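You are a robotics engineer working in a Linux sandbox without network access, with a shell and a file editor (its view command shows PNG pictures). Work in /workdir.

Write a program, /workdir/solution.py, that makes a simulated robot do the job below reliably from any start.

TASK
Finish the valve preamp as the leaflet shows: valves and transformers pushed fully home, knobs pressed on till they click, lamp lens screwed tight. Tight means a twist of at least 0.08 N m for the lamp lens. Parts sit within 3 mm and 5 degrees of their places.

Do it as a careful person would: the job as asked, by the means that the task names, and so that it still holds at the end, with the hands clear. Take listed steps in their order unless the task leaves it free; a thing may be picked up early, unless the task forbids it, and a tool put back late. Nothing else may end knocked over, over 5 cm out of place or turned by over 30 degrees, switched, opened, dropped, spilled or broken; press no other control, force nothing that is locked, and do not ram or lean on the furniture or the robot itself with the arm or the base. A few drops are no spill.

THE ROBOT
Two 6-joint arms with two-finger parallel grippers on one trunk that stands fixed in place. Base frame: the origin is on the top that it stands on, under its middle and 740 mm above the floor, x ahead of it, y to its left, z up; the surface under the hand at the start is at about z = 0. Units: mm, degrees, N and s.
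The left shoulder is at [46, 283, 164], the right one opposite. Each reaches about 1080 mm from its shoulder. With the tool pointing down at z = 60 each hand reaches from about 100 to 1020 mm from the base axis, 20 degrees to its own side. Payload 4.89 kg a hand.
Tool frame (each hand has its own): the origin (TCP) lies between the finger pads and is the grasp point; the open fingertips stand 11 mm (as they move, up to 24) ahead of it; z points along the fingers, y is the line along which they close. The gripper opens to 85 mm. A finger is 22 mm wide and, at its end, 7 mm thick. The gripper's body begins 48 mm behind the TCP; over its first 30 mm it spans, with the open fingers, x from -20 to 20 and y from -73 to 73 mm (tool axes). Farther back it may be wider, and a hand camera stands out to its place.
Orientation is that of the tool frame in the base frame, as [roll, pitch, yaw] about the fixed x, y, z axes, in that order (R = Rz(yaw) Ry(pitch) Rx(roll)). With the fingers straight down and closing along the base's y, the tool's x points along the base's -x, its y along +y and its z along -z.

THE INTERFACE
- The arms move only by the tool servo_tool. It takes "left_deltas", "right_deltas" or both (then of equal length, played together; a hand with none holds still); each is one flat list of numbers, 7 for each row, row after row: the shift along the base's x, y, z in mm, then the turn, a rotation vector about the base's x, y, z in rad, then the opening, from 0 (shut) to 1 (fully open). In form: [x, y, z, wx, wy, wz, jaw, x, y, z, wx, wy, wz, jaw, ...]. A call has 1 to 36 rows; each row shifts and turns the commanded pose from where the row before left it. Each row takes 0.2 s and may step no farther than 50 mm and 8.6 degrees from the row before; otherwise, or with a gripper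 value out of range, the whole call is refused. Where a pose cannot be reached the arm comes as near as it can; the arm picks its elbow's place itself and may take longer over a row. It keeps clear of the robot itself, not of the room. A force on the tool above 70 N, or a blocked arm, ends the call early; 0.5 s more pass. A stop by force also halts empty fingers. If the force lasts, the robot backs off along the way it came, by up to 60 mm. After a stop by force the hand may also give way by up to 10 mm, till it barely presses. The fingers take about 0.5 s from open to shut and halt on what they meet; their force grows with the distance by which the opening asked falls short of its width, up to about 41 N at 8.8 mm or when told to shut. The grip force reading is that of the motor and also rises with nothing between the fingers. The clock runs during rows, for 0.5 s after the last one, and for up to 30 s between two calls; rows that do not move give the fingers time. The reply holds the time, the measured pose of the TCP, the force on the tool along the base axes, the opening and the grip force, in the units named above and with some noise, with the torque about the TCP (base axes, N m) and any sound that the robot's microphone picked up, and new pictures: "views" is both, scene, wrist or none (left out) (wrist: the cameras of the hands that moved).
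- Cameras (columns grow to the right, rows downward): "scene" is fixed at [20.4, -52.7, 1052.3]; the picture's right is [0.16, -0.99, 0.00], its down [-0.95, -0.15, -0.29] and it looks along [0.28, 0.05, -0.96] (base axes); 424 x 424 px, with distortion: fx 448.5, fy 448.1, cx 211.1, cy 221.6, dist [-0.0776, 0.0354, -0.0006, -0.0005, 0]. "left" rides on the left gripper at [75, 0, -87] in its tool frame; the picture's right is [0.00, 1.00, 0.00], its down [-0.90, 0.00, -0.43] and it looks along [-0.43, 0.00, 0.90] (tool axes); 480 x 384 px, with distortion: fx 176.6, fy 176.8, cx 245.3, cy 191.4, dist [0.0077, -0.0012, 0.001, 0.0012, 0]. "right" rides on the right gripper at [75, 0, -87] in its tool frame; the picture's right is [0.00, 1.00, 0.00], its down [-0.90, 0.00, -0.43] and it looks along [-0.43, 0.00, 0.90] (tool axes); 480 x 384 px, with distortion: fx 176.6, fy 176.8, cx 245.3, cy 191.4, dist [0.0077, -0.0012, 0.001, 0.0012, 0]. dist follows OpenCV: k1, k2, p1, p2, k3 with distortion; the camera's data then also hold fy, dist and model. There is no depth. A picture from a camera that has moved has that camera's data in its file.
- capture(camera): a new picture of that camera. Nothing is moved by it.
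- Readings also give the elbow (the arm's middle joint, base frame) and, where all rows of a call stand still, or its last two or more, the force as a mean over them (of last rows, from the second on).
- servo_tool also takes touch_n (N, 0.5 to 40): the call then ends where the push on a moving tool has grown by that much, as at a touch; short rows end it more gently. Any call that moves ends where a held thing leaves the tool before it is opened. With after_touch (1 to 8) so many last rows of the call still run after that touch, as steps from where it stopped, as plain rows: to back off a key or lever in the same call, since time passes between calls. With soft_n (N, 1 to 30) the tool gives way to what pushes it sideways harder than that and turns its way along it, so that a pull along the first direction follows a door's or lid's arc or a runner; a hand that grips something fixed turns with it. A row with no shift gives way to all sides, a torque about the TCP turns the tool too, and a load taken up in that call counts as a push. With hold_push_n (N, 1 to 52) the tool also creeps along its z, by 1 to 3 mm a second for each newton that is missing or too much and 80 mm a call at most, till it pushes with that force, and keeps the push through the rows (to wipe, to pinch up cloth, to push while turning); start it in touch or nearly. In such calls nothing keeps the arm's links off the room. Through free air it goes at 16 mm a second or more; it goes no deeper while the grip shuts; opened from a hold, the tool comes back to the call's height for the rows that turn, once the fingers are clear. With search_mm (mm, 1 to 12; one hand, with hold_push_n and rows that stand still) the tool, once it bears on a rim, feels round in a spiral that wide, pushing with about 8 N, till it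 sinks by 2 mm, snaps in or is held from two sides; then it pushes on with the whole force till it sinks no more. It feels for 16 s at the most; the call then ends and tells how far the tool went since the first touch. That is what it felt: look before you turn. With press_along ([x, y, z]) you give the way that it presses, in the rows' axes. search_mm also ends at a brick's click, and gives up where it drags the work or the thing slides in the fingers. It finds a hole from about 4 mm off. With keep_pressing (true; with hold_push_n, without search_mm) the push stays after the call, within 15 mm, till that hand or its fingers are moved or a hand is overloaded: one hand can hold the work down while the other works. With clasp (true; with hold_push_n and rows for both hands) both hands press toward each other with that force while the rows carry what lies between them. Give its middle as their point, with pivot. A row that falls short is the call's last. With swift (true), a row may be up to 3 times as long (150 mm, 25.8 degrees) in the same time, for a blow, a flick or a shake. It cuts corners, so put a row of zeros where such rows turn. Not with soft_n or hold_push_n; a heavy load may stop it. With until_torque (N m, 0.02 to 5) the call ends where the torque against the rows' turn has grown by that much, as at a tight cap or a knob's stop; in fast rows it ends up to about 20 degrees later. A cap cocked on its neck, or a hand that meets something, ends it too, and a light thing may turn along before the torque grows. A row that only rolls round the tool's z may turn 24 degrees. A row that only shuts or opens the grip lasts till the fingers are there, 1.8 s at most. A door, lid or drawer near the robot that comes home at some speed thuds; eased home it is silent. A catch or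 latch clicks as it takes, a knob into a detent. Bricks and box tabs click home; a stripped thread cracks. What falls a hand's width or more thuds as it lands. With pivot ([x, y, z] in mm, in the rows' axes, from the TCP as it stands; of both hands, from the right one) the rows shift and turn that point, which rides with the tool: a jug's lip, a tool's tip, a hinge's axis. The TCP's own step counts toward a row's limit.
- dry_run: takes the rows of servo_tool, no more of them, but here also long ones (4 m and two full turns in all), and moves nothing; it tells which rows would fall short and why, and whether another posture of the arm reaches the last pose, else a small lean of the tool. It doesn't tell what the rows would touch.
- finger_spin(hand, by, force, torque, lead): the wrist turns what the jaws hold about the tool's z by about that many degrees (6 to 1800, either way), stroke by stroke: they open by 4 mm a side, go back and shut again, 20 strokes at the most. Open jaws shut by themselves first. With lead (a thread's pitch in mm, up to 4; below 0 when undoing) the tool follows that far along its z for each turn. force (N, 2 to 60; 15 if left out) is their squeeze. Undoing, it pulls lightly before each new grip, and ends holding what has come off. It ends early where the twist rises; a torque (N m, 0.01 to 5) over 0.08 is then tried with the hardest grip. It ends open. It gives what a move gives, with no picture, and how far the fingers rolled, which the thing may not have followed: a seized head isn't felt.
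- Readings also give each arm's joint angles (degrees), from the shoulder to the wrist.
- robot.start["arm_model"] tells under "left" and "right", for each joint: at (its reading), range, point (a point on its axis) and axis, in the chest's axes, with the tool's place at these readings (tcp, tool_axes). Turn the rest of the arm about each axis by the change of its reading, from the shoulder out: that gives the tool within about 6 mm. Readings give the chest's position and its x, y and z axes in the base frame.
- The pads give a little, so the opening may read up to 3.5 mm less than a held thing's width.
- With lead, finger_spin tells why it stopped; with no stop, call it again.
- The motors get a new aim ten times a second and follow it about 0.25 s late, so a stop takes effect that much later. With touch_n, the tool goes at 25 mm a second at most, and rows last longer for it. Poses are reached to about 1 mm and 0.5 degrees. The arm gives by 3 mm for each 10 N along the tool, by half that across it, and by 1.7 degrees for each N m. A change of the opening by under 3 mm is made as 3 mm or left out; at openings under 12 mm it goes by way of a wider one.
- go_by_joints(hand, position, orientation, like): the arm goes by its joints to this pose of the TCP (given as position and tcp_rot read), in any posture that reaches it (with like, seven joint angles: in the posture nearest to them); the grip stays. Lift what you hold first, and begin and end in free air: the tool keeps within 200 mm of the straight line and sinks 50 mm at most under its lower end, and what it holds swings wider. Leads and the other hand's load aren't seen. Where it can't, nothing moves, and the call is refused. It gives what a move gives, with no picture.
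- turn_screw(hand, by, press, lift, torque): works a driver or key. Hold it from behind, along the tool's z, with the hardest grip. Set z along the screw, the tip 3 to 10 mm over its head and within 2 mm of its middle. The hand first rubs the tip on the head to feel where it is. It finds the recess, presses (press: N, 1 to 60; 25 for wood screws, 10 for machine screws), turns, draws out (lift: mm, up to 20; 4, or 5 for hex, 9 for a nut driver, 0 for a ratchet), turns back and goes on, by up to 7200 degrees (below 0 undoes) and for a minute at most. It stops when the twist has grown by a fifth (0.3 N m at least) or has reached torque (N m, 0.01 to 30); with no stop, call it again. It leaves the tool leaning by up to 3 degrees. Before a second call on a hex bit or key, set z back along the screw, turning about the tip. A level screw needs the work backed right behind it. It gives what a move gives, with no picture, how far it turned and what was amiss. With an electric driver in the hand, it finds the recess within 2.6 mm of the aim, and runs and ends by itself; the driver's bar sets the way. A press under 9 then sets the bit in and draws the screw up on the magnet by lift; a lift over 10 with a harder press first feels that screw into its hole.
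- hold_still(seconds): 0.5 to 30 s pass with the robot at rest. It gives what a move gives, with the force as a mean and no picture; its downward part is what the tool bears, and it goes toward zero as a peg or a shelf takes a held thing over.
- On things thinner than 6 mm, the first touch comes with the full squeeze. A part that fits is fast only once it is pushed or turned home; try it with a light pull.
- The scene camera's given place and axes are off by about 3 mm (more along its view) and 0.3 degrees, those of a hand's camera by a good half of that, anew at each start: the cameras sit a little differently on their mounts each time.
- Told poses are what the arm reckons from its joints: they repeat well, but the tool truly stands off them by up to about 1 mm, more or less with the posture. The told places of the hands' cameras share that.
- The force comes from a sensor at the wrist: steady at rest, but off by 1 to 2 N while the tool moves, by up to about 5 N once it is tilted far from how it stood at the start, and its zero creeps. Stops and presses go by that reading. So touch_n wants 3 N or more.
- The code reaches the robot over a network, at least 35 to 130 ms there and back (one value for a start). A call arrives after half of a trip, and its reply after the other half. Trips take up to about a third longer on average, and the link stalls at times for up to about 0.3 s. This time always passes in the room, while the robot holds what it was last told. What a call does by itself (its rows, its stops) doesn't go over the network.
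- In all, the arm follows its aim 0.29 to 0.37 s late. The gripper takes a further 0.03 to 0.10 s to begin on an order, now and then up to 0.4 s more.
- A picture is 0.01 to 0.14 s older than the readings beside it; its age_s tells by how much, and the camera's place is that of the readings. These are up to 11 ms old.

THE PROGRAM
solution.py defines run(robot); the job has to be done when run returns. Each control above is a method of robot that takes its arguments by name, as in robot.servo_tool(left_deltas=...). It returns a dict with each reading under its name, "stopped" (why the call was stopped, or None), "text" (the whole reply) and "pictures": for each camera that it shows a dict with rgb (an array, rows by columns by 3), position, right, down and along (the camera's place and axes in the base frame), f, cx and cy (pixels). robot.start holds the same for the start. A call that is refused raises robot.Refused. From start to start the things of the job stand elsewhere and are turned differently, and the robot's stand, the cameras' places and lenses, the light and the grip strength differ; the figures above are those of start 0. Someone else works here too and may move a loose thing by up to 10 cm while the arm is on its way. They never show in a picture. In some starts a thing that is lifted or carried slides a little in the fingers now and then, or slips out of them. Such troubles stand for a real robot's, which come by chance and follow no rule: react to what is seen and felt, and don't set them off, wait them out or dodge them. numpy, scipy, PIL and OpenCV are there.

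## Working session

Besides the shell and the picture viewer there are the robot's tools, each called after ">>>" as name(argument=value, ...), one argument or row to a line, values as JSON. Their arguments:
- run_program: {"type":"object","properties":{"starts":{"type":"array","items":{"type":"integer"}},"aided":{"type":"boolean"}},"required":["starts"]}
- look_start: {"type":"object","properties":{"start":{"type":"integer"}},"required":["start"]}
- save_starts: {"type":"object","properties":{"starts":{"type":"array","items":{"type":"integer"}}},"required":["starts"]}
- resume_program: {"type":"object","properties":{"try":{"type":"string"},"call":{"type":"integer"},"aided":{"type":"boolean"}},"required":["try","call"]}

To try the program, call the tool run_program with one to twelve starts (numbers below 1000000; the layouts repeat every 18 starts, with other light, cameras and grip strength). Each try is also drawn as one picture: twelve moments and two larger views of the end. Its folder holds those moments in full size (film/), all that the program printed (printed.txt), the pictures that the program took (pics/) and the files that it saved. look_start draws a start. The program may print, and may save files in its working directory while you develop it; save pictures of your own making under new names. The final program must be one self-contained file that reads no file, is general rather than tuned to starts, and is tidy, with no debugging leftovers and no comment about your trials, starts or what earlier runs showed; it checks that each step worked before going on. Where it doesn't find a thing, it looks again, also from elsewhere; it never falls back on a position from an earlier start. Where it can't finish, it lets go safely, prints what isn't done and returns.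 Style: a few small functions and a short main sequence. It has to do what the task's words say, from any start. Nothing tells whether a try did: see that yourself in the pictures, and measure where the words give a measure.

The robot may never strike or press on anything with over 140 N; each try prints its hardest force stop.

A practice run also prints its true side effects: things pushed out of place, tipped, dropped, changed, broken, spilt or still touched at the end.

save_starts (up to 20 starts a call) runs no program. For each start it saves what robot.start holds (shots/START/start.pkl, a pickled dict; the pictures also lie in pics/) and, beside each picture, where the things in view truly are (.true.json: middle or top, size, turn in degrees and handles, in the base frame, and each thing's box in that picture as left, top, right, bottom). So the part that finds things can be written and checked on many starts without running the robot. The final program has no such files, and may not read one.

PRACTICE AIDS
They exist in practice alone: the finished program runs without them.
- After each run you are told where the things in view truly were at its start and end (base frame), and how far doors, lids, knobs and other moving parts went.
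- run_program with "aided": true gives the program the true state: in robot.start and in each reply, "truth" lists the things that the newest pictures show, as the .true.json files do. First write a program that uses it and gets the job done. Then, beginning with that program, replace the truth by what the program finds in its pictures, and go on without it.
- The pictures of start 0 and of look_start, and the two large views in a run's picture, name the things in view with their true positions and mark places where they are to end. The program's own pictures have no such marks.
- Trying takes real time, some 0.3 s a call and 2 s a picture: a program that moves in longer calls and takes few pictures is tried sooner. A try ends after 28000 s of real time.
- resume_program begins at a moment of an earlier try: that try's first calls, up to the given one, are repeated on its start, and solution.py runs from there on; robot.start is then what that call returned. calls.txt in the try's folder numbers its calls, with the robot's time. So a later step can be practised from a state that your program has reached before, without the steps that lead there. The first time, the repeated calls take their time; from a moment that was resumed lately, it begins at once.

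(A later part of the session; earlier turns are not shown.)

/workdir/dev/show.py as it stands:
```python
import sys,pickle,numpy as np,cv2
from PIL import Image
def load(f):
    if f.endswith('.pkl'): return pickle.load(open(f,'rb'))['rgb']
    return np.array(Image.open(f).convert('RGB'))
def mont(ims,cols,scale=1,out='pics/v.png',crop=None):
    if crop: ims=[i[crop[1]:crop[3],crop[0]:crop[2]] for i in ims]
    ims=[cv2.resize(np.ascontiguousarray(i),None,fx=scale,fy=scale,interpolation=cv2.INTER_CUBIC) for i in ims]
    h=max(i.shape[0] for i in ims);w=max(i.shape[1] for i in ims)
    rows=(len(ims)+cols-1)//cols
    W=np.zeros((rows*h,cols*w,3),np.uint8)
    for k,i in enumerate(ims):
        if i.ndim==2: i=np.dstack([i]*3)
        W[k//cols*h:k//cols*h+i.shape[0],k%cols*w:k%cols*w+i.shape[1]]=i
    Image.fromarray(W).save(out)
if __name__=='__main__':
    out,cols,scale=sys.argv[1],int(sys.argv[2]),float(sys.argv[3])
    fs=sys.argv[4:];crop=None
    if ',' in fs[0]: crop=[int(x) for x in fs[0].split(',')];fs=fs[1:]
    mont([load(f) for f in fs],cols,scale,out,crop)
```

View /workdir/pics/m0.png

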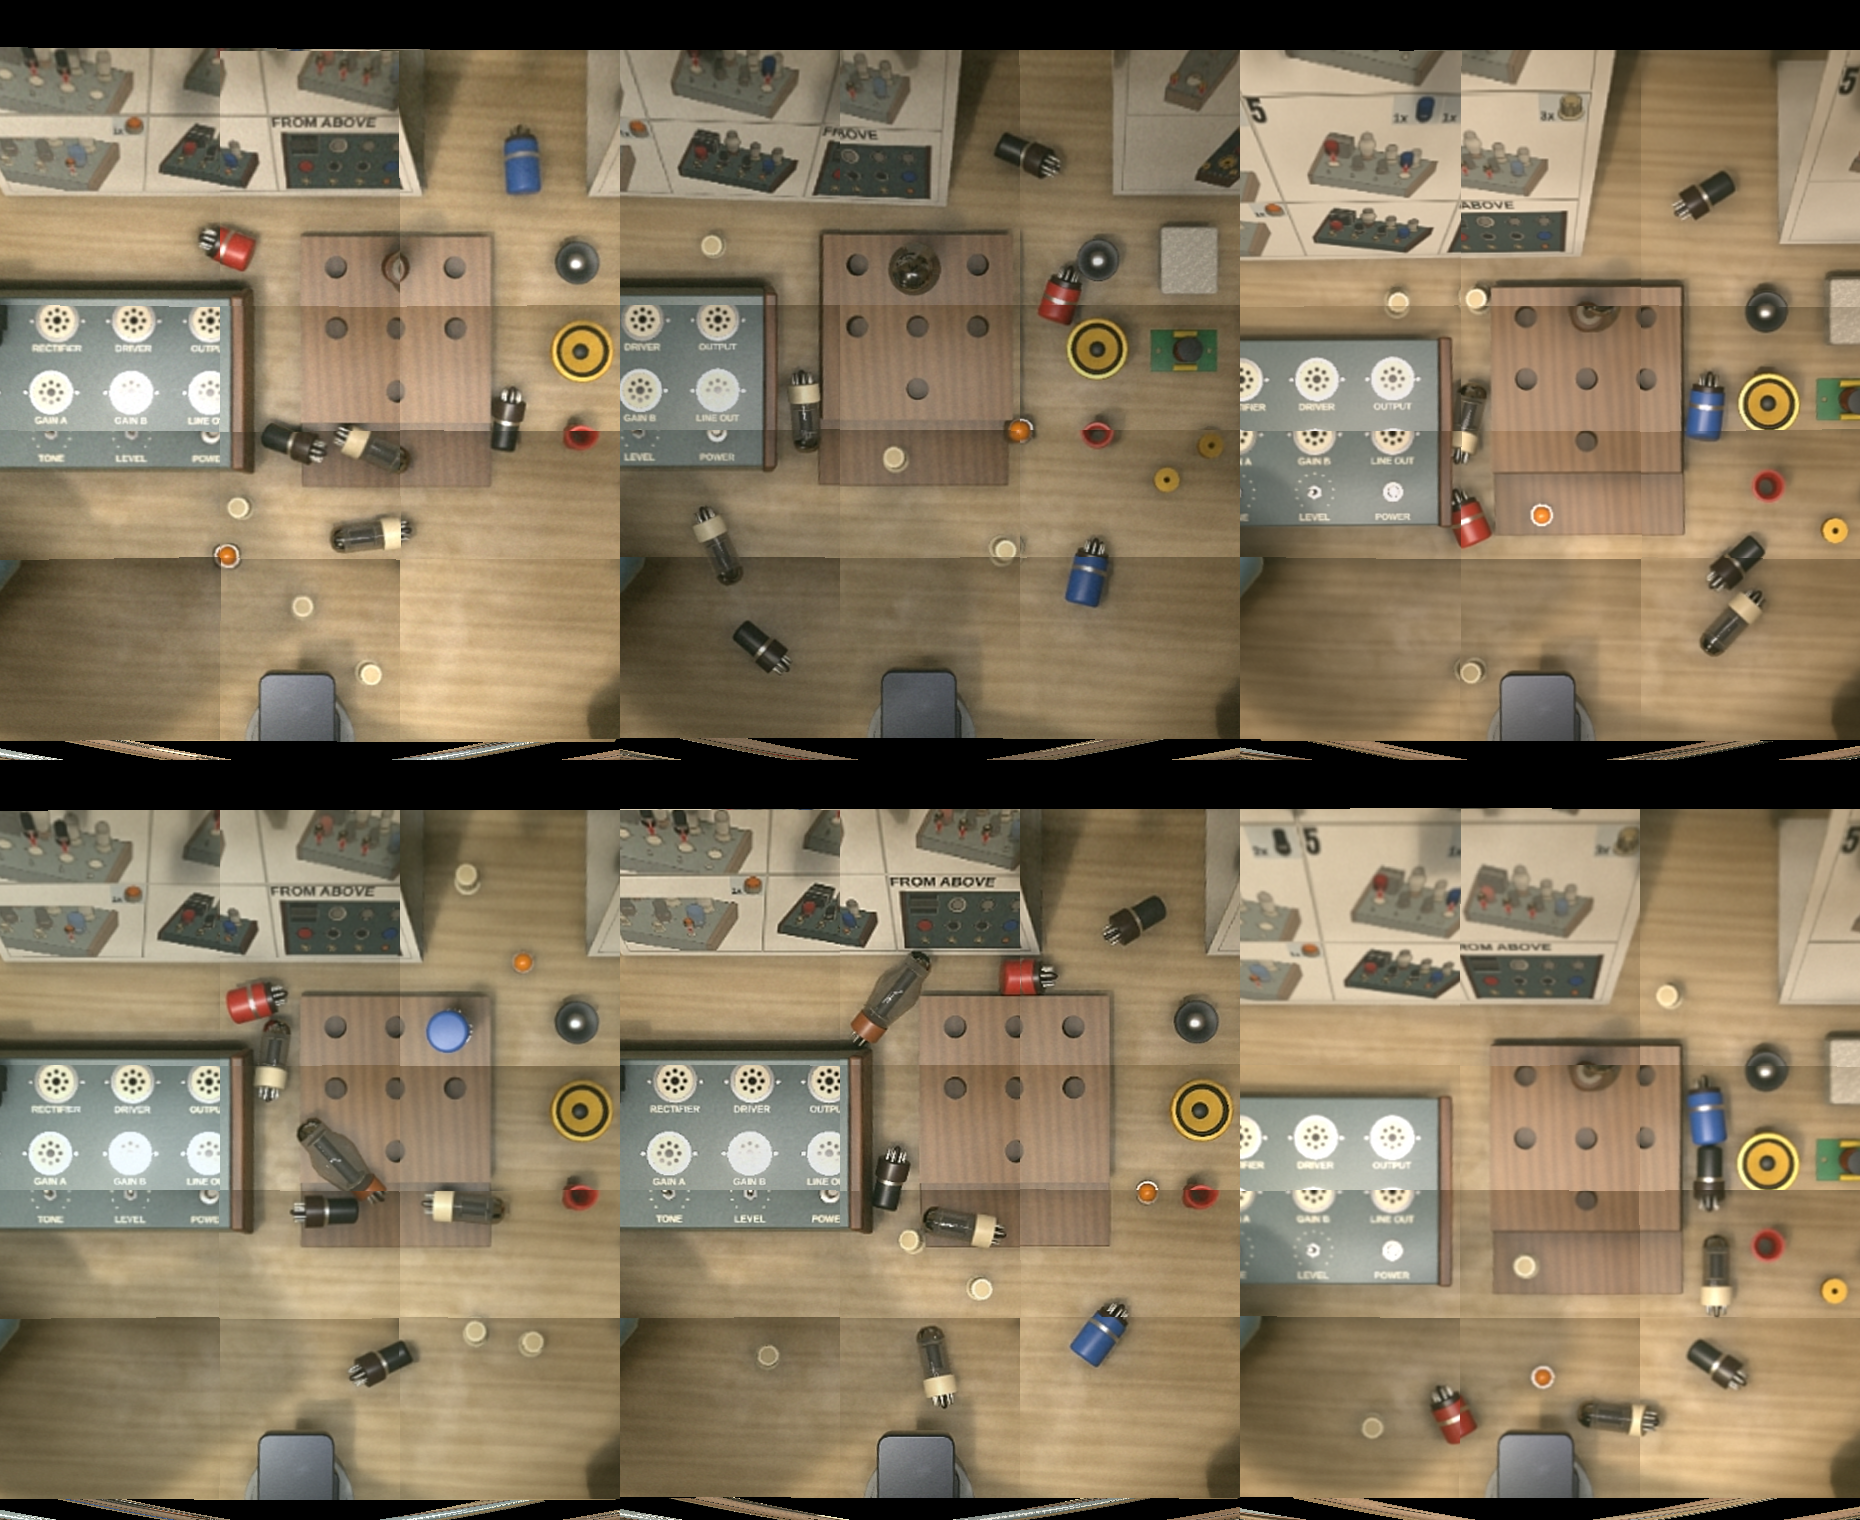

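View /workdir/pics/m1.png

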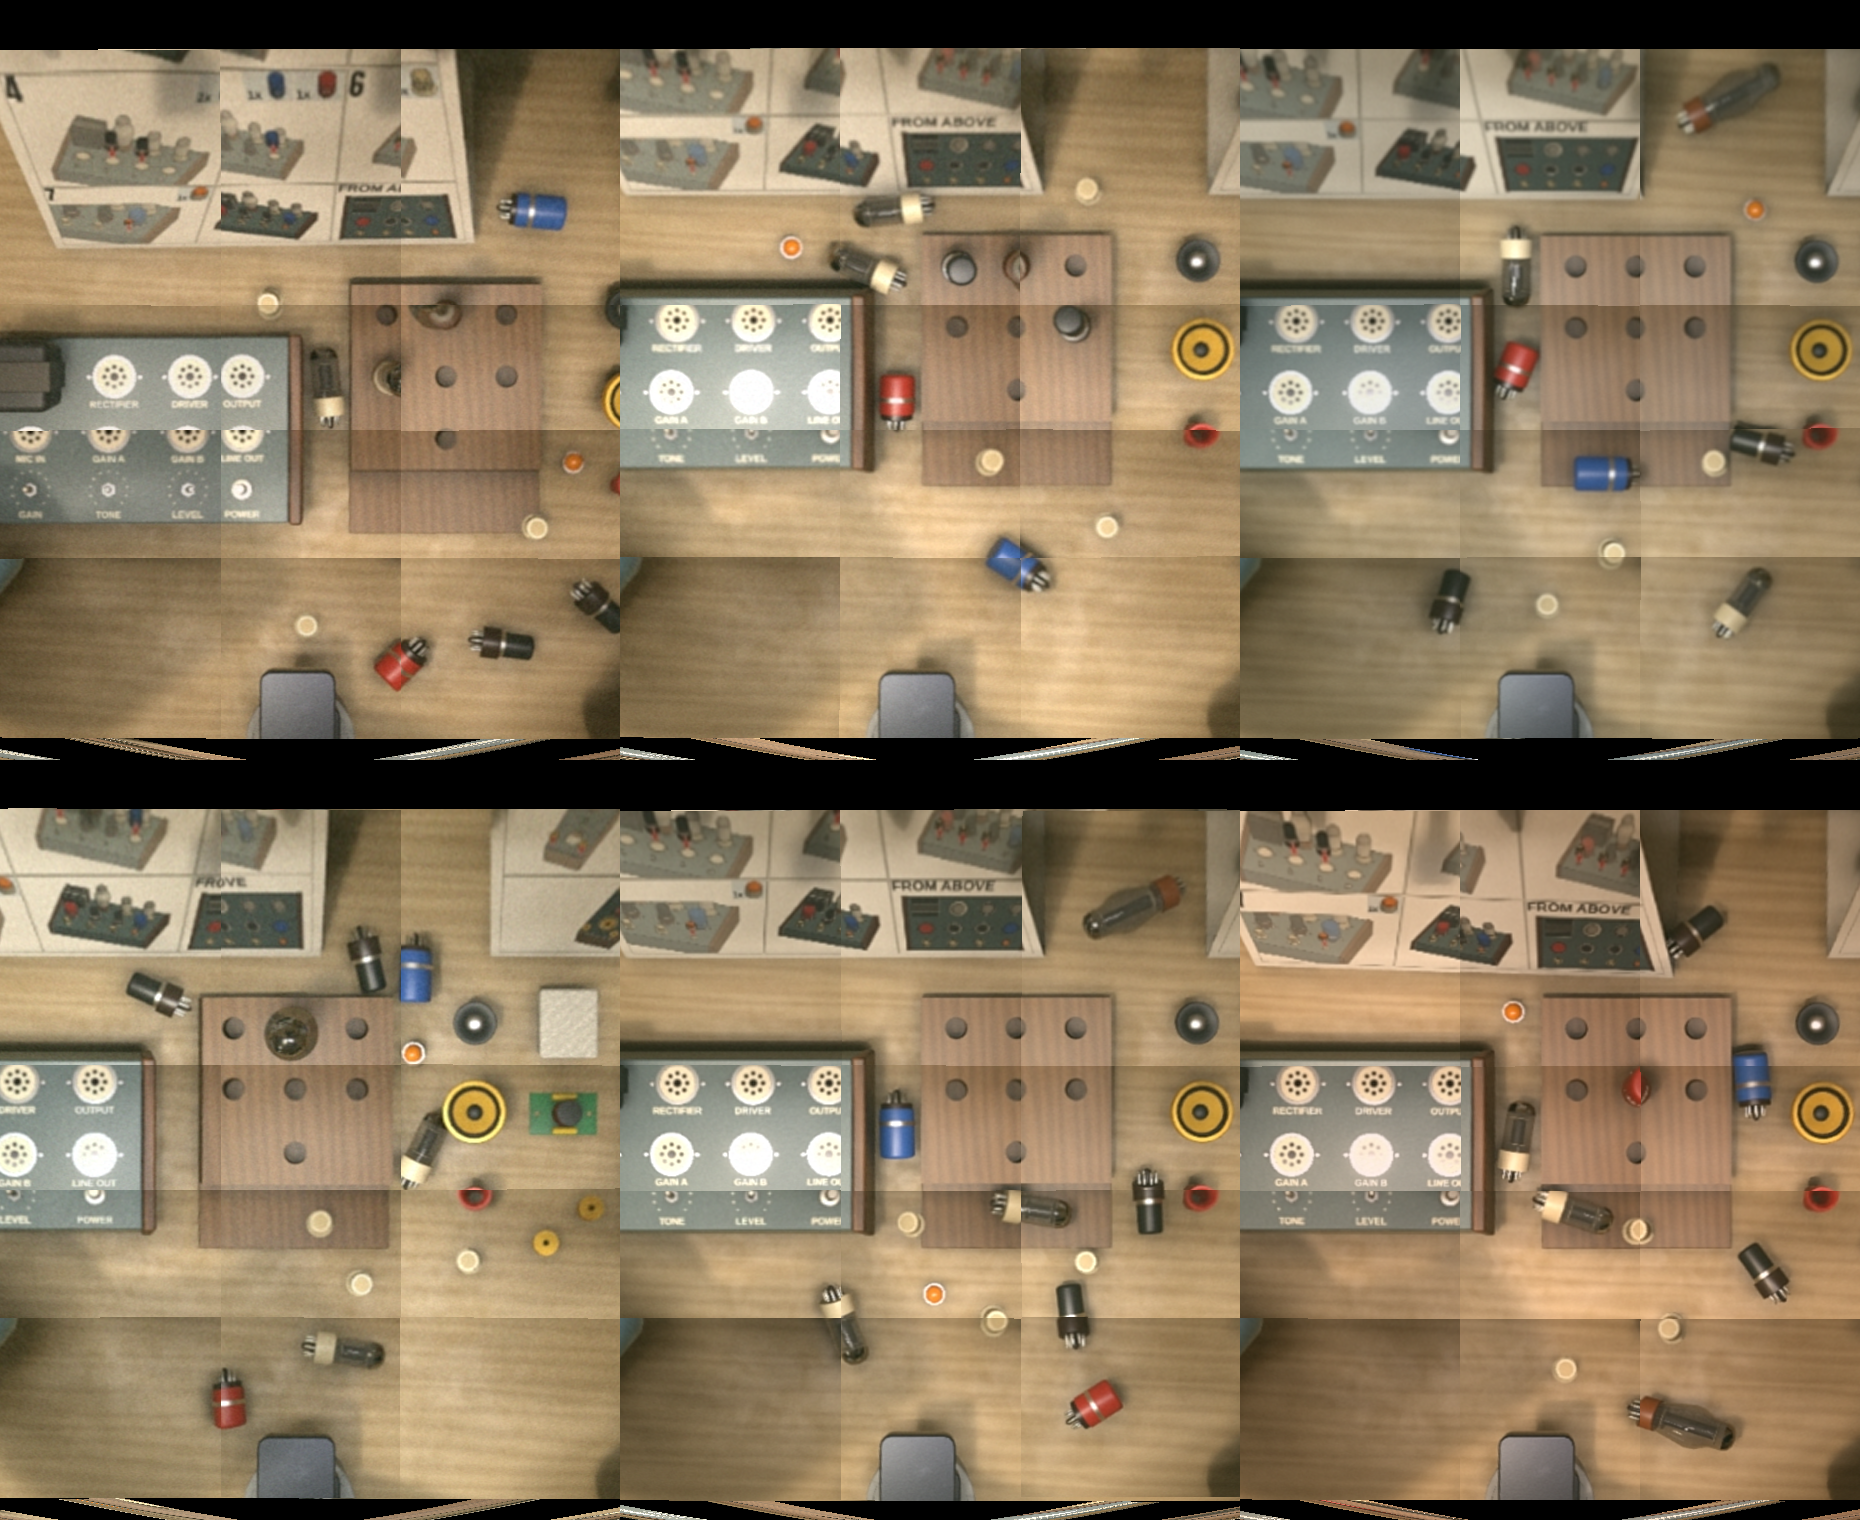

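View /workdir/pics/m2.png

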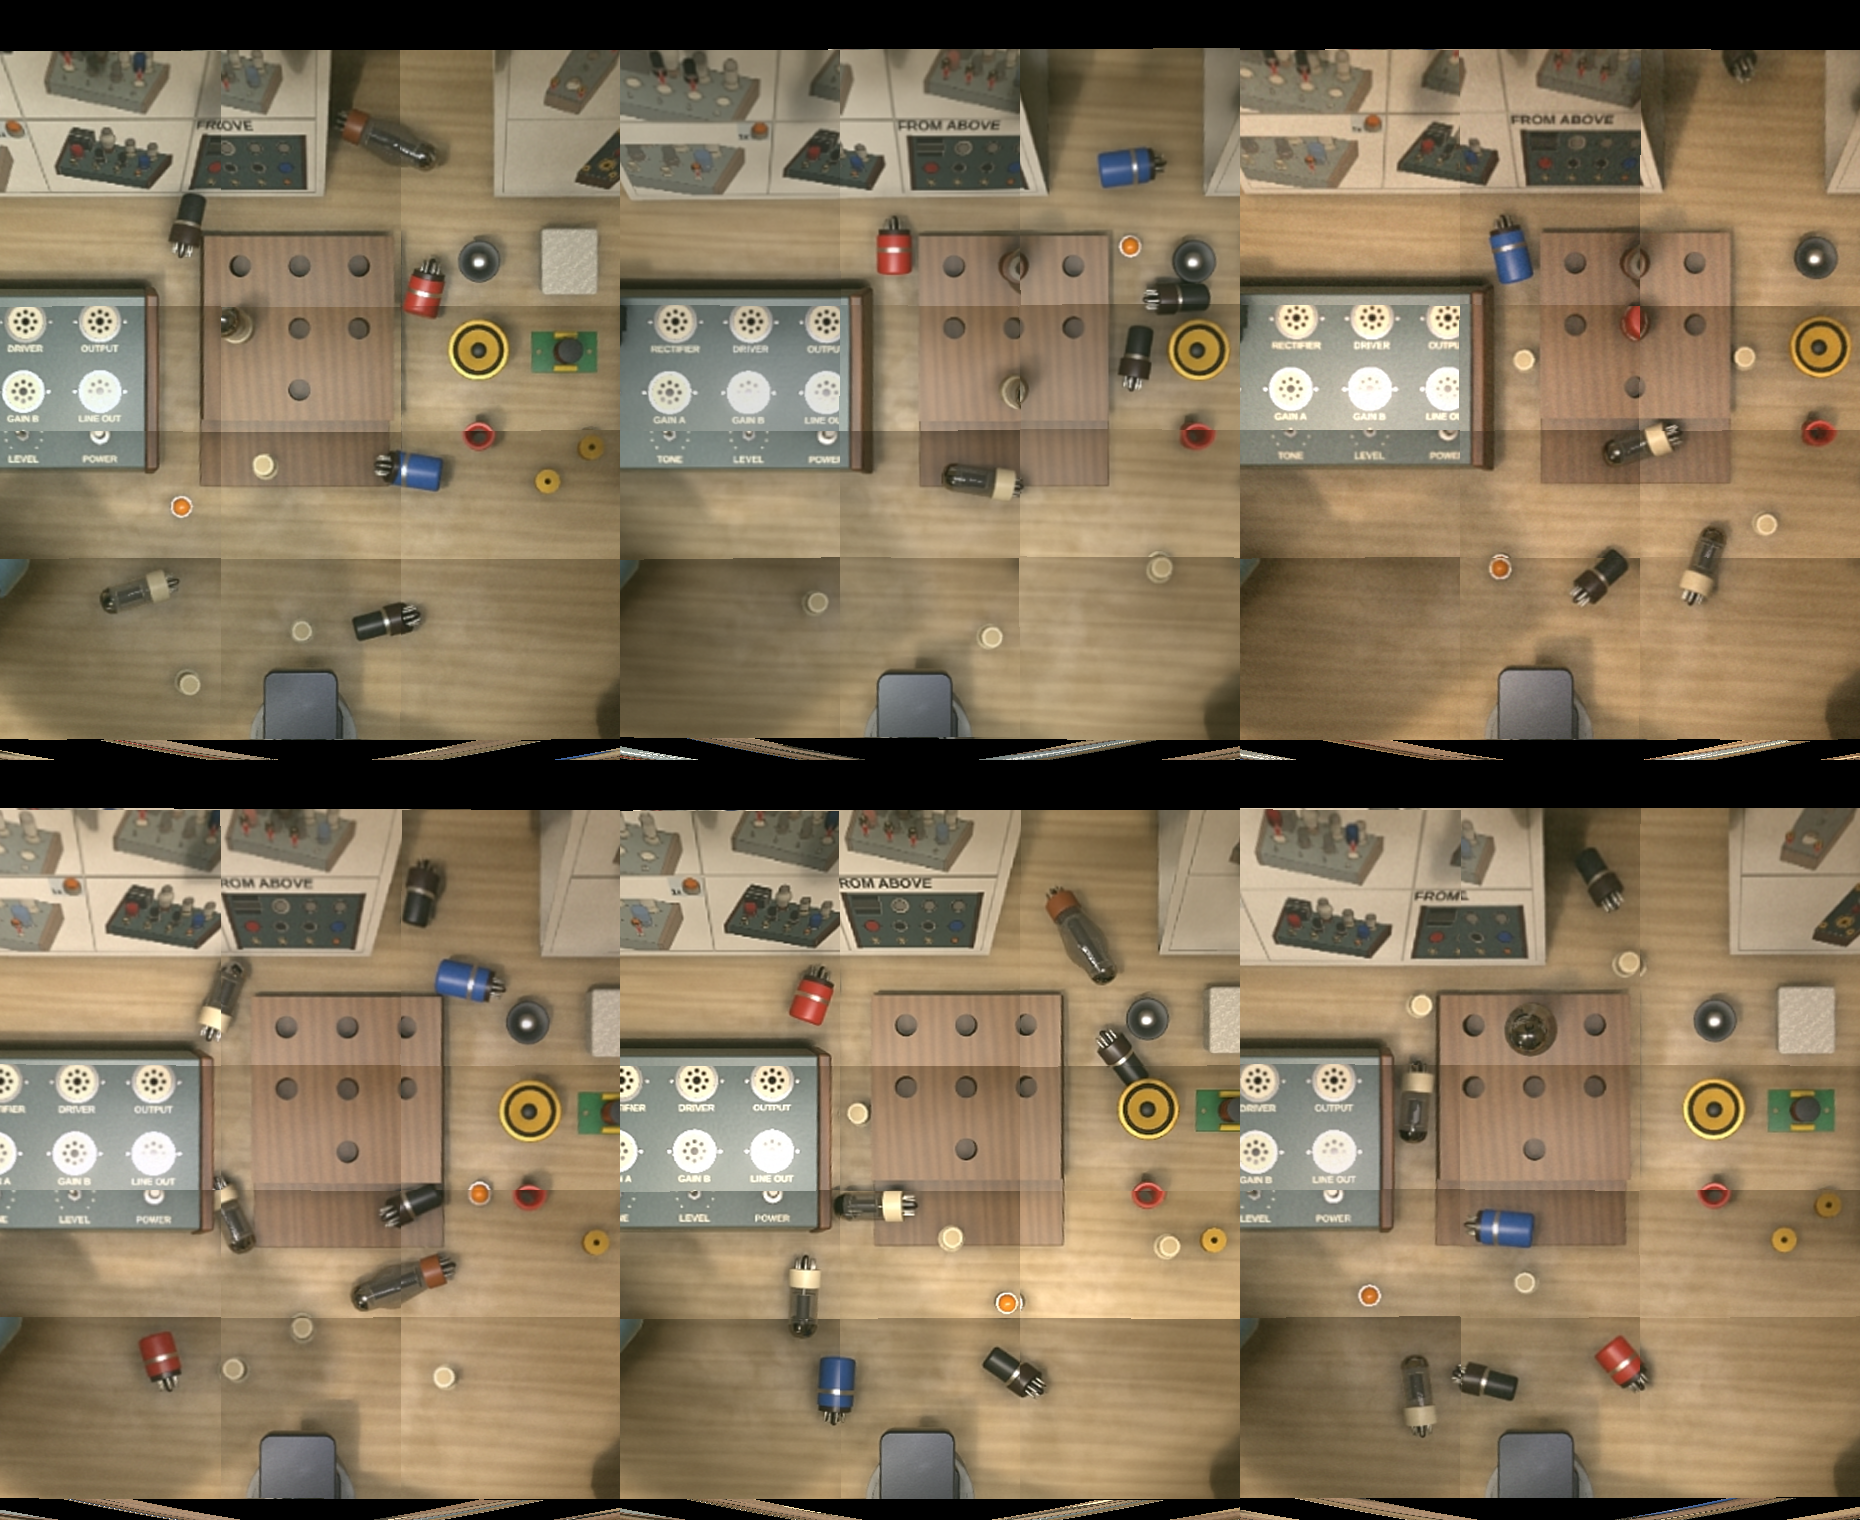

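```bash
cd /workdir && cat dev/t_state.py dev/off.py dev/t_fit.py dev/e4.py; ls runs | tail -8; ls runs/$(ls runs | tail -1)
```

```text
from off import *
import gzip
class Rb: start=pickle.load(open('/workdir/shots/0/start.pkl','rb'))
for n in map(int,sys.argv[1:]):
    D=loadset(n,('survey',)); b=Bench(Rb()); b.chassis=D['chassis']; t=time.time(); b.take_stock(D['survey'])
    print(n,len(b.loose),round(time.time()-t),flush=True)
    pickle.dump(dict(chassis=(b.chassis.position,b.chassis.yaw),rack=(b.rack.position,b.rack.yaw),fixed=b.fixed.heights.astype(np.float16),
        loose=[(p.kind.name,p.position,p.axes,p.colour,p.edge) for p in b.loose]),gzip.open(f'data/state{n}.pkl.gz','wb'))
import sys,pickle,time; sys.path.insert(0,'/workdir/dev')
from lib import *
from show import mont
np.set_printoptions(precision=2,suppress=True,linewidth=160)
SETS=[0,1,3,4,6,7,8,9,10,12,13,15,16,17]
class FakeArm:
    def __init__(s,side): s.side=side; s.offset=np.zeros(3); s.hand_eye=np.zeros(6)
def mkview(arms,p):
    a=arms[p['side']]; a.p=p['p']+a.offset; a.R=p['R']; a.width=p['width']; v=View(a,p); v.rgb=p['rgb']; v.part=p.get('part'); return v
def loadset(n,kinds=('survey','cal','close'),cal=True,colours=True):
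    D=pickle.load(open(f'/workdir/data/set{n}.pkl','rb')); arms={s:FakeArm(s) for s in ('left','right')}
    if cal:
        C=pickle.load(open(f'/workdir/data/cal{n}.pkl','rb')); D['chassis']=Placed(*C['chassis'])
        for s in arms: arms[s].hand_eye,arms[s].offset,arms[s].table_colour=C[s]
    for k in kinds:
        D[k]=[mkview(arms,p) for p in D[k]]
        if cal and colours:
            for v in D[k]: v.sort_colours()
    D['arms']=arms
    return D
from off import *
def kind_of(t):
    n=t['name']
    return dict(tall=TALL,short=SHORT,metal=METAL,control=KNOB,lamp=LENS).get(n.split()[0]) or (n.startswith('transformer') and (RED if t['size'][2]<60 else BLUE)) or None
def draw(v,shape,pos,ax,half=55,scale=2.2):
    uv=v.project(pos); im=cv2.getRectSubPix(np.clip(np.exp(v.log)-10,0,255).astype(np.uint8),(2*half+1,2*half+1),(float(uv[0]),float(uv[1])))
    im=cv2.resize(im,None,fx=scale,fy=scale,interpolation=cv2.INTER_CUBIC); im=np.clip(255*(im/max(60,np.percentile(im,99.5)))**.7,0,255).astype(np.uint8)
    for p in v.project(pos+outline(shape,pos,ax,v).mean(0)@ax.T):
        q=np.round((p-uv+half+.5)*scale-.5).astype(int)
        if 0<=q.min() and q.max()<len(im): im[q[1],q[0]]=(0,255,0)
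    return im
if __name__=='__main__':
  out={};ims=[]
  for n in SETS:
    D=loadset(n,('close',)); seen=[]
    for t in D['truth']:
        k=kind_of(t); vs=[v for v in D['close'] if v.part==t['centre']]
        if not k or len(vs)<2: continue
        c=np.array(t['centre']); t0=time.time()
        if t['tilt']>45:
            A=np.array([frame(heading(h*1.0)*np.sin(np.radians(t['tilt']))+Z*np.cos(np.radians(t['tilt'])),Z) for h in range(0,360,5)])
            ax=A[colour_match(k.fine,np.tile(c,(len(A),1)),A,vs).argmax()]
        else: ax=np.eye(3)
        opts=[ax]+([frame(ax[:,2]*(-1,-1,1),Z)] if t['tilt']>45 and k is METAL else [])
        p,ax,cs,es=max((refine(k.fine,c+np.random.randn(3)*1.5,a,vs,(3,3,3,6,6,0)) for a in opts),key=lambda r:r[3]+.2*r[2])
        out.setdefault(n,[]).append((k.name,t['centre'],t['tilt'],p,ax,cs,es))
        if n==7 or n==3: ims.append(draw(vs[0],k.fine,p,ax))
  pickle.dump(out,open('data/poses.pkl','wb')); mont(ims,8,0.95); print('t',time.time()-t0)
  for name in sorted({r[0] for n in out for r in out[n]}):
    rows=[r for n in out for r in out[n] if r[0]==name]
    e=np.array([[*(r[3]-r[1]),(r[3]-r[1])@r[4][:,2],angle(r[4][:,2],Z)-r[2],r[5],r[6]] for r in rows])
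    print(name,len(e),'med',np.median(e,0),'sd',e.std(0)[:5],'min',e.min(0)[5:],'bad',(np.abs(e[:,:3]).max(1)>2.5).sum())
def run(robot):
    b=Bench(robot); R,L=b.arms; b.park(L); b.go(R,np.array([250,-100,290.]),DOWN); R.grip(36)
    for a in (R,):
      for name,Rm in (('cam+x',turn(Z,160)@DOWN),('cam-y',turn(Z,90)@DOWN),('cam+y',turn(Z,-90)@DOWN),('cam-x',DOWN)):
        print(name)
        for y in (120,90,70,40,0,-40,-70,-90,-120):
            s=''
            for x in (50,70,90,110,130,150,170,190):
                p=np.array([x,y,28.]); poses=[(np.array([250,y,200.]),Rm),(np.r_[x,y,200.],Rm),(p,Rm)]
                ok=a.links(p,Rm) is not None and a.can_follow(poses)
                mine=reaches(Relief().plus(ROBOT_TOPS) if 0 else REL,a,p,Rm) and fits(REL,p,Rm,36,3)
                s+=('.' if mine else 'm') if ok else ('X' if mine else '#')
                if ok and mine and x>100: break
            print('%5d'%y,s,end=' |')
        print()
REL=Relief().plus(ROBOT_TOPS)
014_start33
014_start34
014_start35
015_start11
015_start14
015_start2
015_start5
016_start2
calls.txt
film
film.png
pics
printed.txt
solution.py
```

```bash
cd /workdir && ls runs | tr '\n' ' '; grep -l finger_spin runs/*/solution.py; for f in $(grep -l finger_spin runs/*/solution.py | tail -1); do d=$(dirname $f); grep -n -B12 -A8 finger_spin $f | cut -c1-200; tail -25 $d/printed.txt | cut -c1-400; done
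```

```text
002_start1 003_start0 004_start0 005_start0 006_start0 007_start0 007_start1 007_start2 007_start3 007_start4 007_start5 008_start10 008_start11 008_start12 008_start13 008_start14 008_start15 008_start16 008_start17 008_start6 008_start7 008_start8 008_start9 009_start0 010_start1 011_start1 012_start18 013_start19 013_start20 013_start21 013_start22 013_start23 013_start24 013_start25 013_start26 013_start27 014_start28 014_start29 014_start30 014_start31 014_start32 014_start33 014_start34 014_start35 015_start11 015_start14 015_start2 015_start5 016_start2 runs/006_start0/solution.py
80-    A.move([174.3, 73.5, 27], step=15); A.grip(0); A.st('grip'); A.snap('l1')
81-    A.move([174.3, 73.5, 110], step=15); x, y = 289.3, 100.5
82-    A.move([x, y, 110]); A.snap('l2'); A.truth('lens')
83-    for dx, dy in [(0, 0), (1.5, 0), (3, 0), (-1.5, 0), (-3, 0), (0, 1.5), (0, 3), (0, -1.5), (0, -3)]:
84-        A.move([x + dx, y + dy, 97]); A.move([x + dx, y + dy, 96])
85-        A.move([x + dx, y + dy, 71], step=1, touch_n=3); print(f'touch {dx} {dy}', A.p, A.f)
86-        A.move([A.p[0], A.p[1], 97])
87-    A.move([x, y, 96]); A.move([x, y, 71], step=1, touch_n=3); A.st('on'); A.truth('lens')
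88-    for k in range(8):
89-        A.servo([[0, 0, 0, 0, 0, -0.13, 0]] * 3 + [[0] * 7] * 2, hold_push_n=5); A.st(f'turn {k}')
90-    A.truth('lens'); A.snap('l3')
91-    for k in range(3):
92:        r = A.read(robot.finger_spin(hand='right', by=720, force=20, torque=0.12, lead=1.0)); A.st('spin'); A.truth('lens')
93-    A.move([x, y, 150], jaw=0.5); A.snap('l4'); A.truth('lens')
touch 3 0 [292.3 101.3  90.1] [-0.3  0.7 -0.3]
touch -1.5 0 [288.6 100.3  87. ] [ 0.   0.5 -0.2]
touch -3 0 [286.7 100.5  90.9] [0.1 0.2 0. ]
touch 0 1.5 [289.6 101.8  91. ] [0.2 0.  0.4]
touch 0 3 [289.1 104.   91. ] [-0.2 -0.3 -0.2]
touch 0 -1.5 [288.8  98.6  90.7] [0.4 0.1 0.3]
touch 0 -3 [289.   97.8  90.7] [-0.5  0.4 -0.1]
on [289.3 100.9  90.3] [179.9   0.  180. ] F [ 0.  -0.5 -0.6] M [0.03 0.11 0.  ] w 20.5 41.1 ["stopped in row 8 (right hand): the force on the tool changed by as much as was asked; the commanded pose now lies on the row's line, as far along as the tool got"] t 164.7
   T lamp lens [291.0, 102.0, 73.0] -157.0 0 [62.0, 83.0]
turn 0 [288.7 100.5  87.5] [-179.9   -0.1  157.6] F [-4.9 -2.2  5.4] M [-0.02 -0.02  0.  ] w 20.5 40.6 [] t 166.6
turn 1 [288.9 100.7  87.4] [-179.9   -0.1  135.4] F [-4.5 -1.4  5.6] M [-0.14  0.    0.02] w 20.5 40.6 [] t 168.3
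turn 2 [289.1 100.9  87.3] [-179.9    0.   113. ] F [-1.3 -2.   5.1] M [0.04 0.06 0.02] w 20.5 41.3 [] t 170.0
turn 3 [289.4 100.7  87.3] [180.    0.   90.5] F [-2. -2.  5.] M [ 0.01 -0.05  0.03] w 20.5 40.7 [] t 171.8
turn 4 [289.7 100.7  87.2] [180.    0.   68.1] F [-0.7 -1.4  5.8] M [-0.05  0.11  0.03] w 20.5 41.2 [] t 173.5
turn 5 [289.9 100.6  87.2] [180.    0.   57.2] F [-4.4  2.   3. ] M [-0.05 -0.01  0.01] w 20.5 41.4 [] t 174.6
turn 6 [289.9 100.6  87.2] [180.    0.   57.2] F [-4.5  1.8  2.7] M [-0.02 -0.02  0.03] w 20.5 40.7 [] t 175.5
turn 7 [289.9 100.6  87.2] [180.    0.   57.2] F [-4.5  1.9  2.8] M [-0.02 -0.02  0.02] w 20.5 41.3 [] t 176.5
   T lamp lens [290.0, 101.0, 69.0] 80.0 0 [59.0, 79.0]
spin [289.4 100.5  83.1] [-179.9    0.4 -122.9] F [ 0.1  0.2 -0.7] M [-0.01  0.02 -0.01] w 31.5 0.1 ['fingers rolled: 720.0', 'strokes: 6'] t 233.1
   T lamp lens [290.0, 101.0, 66.0] 80.0 0 [56.0, 76.0]
spin [289.  100.1  82.2] [-179.8    0.6 -141.5] F [ 0.2  0.5 -1. ] M [-0.07  0.04 -0.01] w 31.5 0.1 ['fingers rolled: 249.0', 'strokes: 4', 'stopped: the twist at the wrist rose to the torque asked for'] t 258.8
   T lamp lens [290.0, 101.0, 65.0] -165.0 0 [55.0, 75.0]
spin [289.  100.2  82.2] [-179.8    0.6 -144.4] F [-0.5 -0.1 -1.4] M [ 0.02 -0.07 -0.01] w 31.5 0.2 ['fingers rolled: 1.0', 'strokes: 2', 'stopped: the twist at the wrist rose to the torque asked for'] t 269.8
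   T lamp lens [290.0, 101.0, 65.0] -167.0 0 [55.0, 75.0]
   T lamp lens [290.0, 101.0, 65.0] -167.0 0 [55.0, 75.0]
```

```bash
cd /workdir && python -c "
import json
t=json.load(open('shots/0/pics/000_scene.true.json'))
t=t if isinstance(t,list) else t[list(t)[0]]
for x in t: print({k:v for k,v in x.items() if k!='box'})
" | cut -c1-220; tail -20 runs/016_start2/calls.txt | cut -c1-160
```

```text
168 18.6 s dry_run
169 18.7 s dry_run
170 18.7 s dry_run
171 18.8 s dry_run
172 18.8 s dry_run
173 18.9 s dry_run
174 18.9 s dry_run
175 19.0 s dry_run
176 19.0 s dry_run
177 19.1 s dry_run
178 19.1 s dry_run
179 19.2 s dry_run
180 19.2 s dry_run
181 19.3 s dry_run
182 19.3 s dry_run
183 19.4 s dry_run
184 19.4 s dry_run
185 19.5 s dry_run
186 19.6 s dry_run
187 19.6 s dry_runTraceback (most recent call last):
  File "<string>", line 5, in <module>
    for x in t: print({k:v for k,v in x.items() if k!='box'})
             ^
TypeError: 'float' object is not iterable
```

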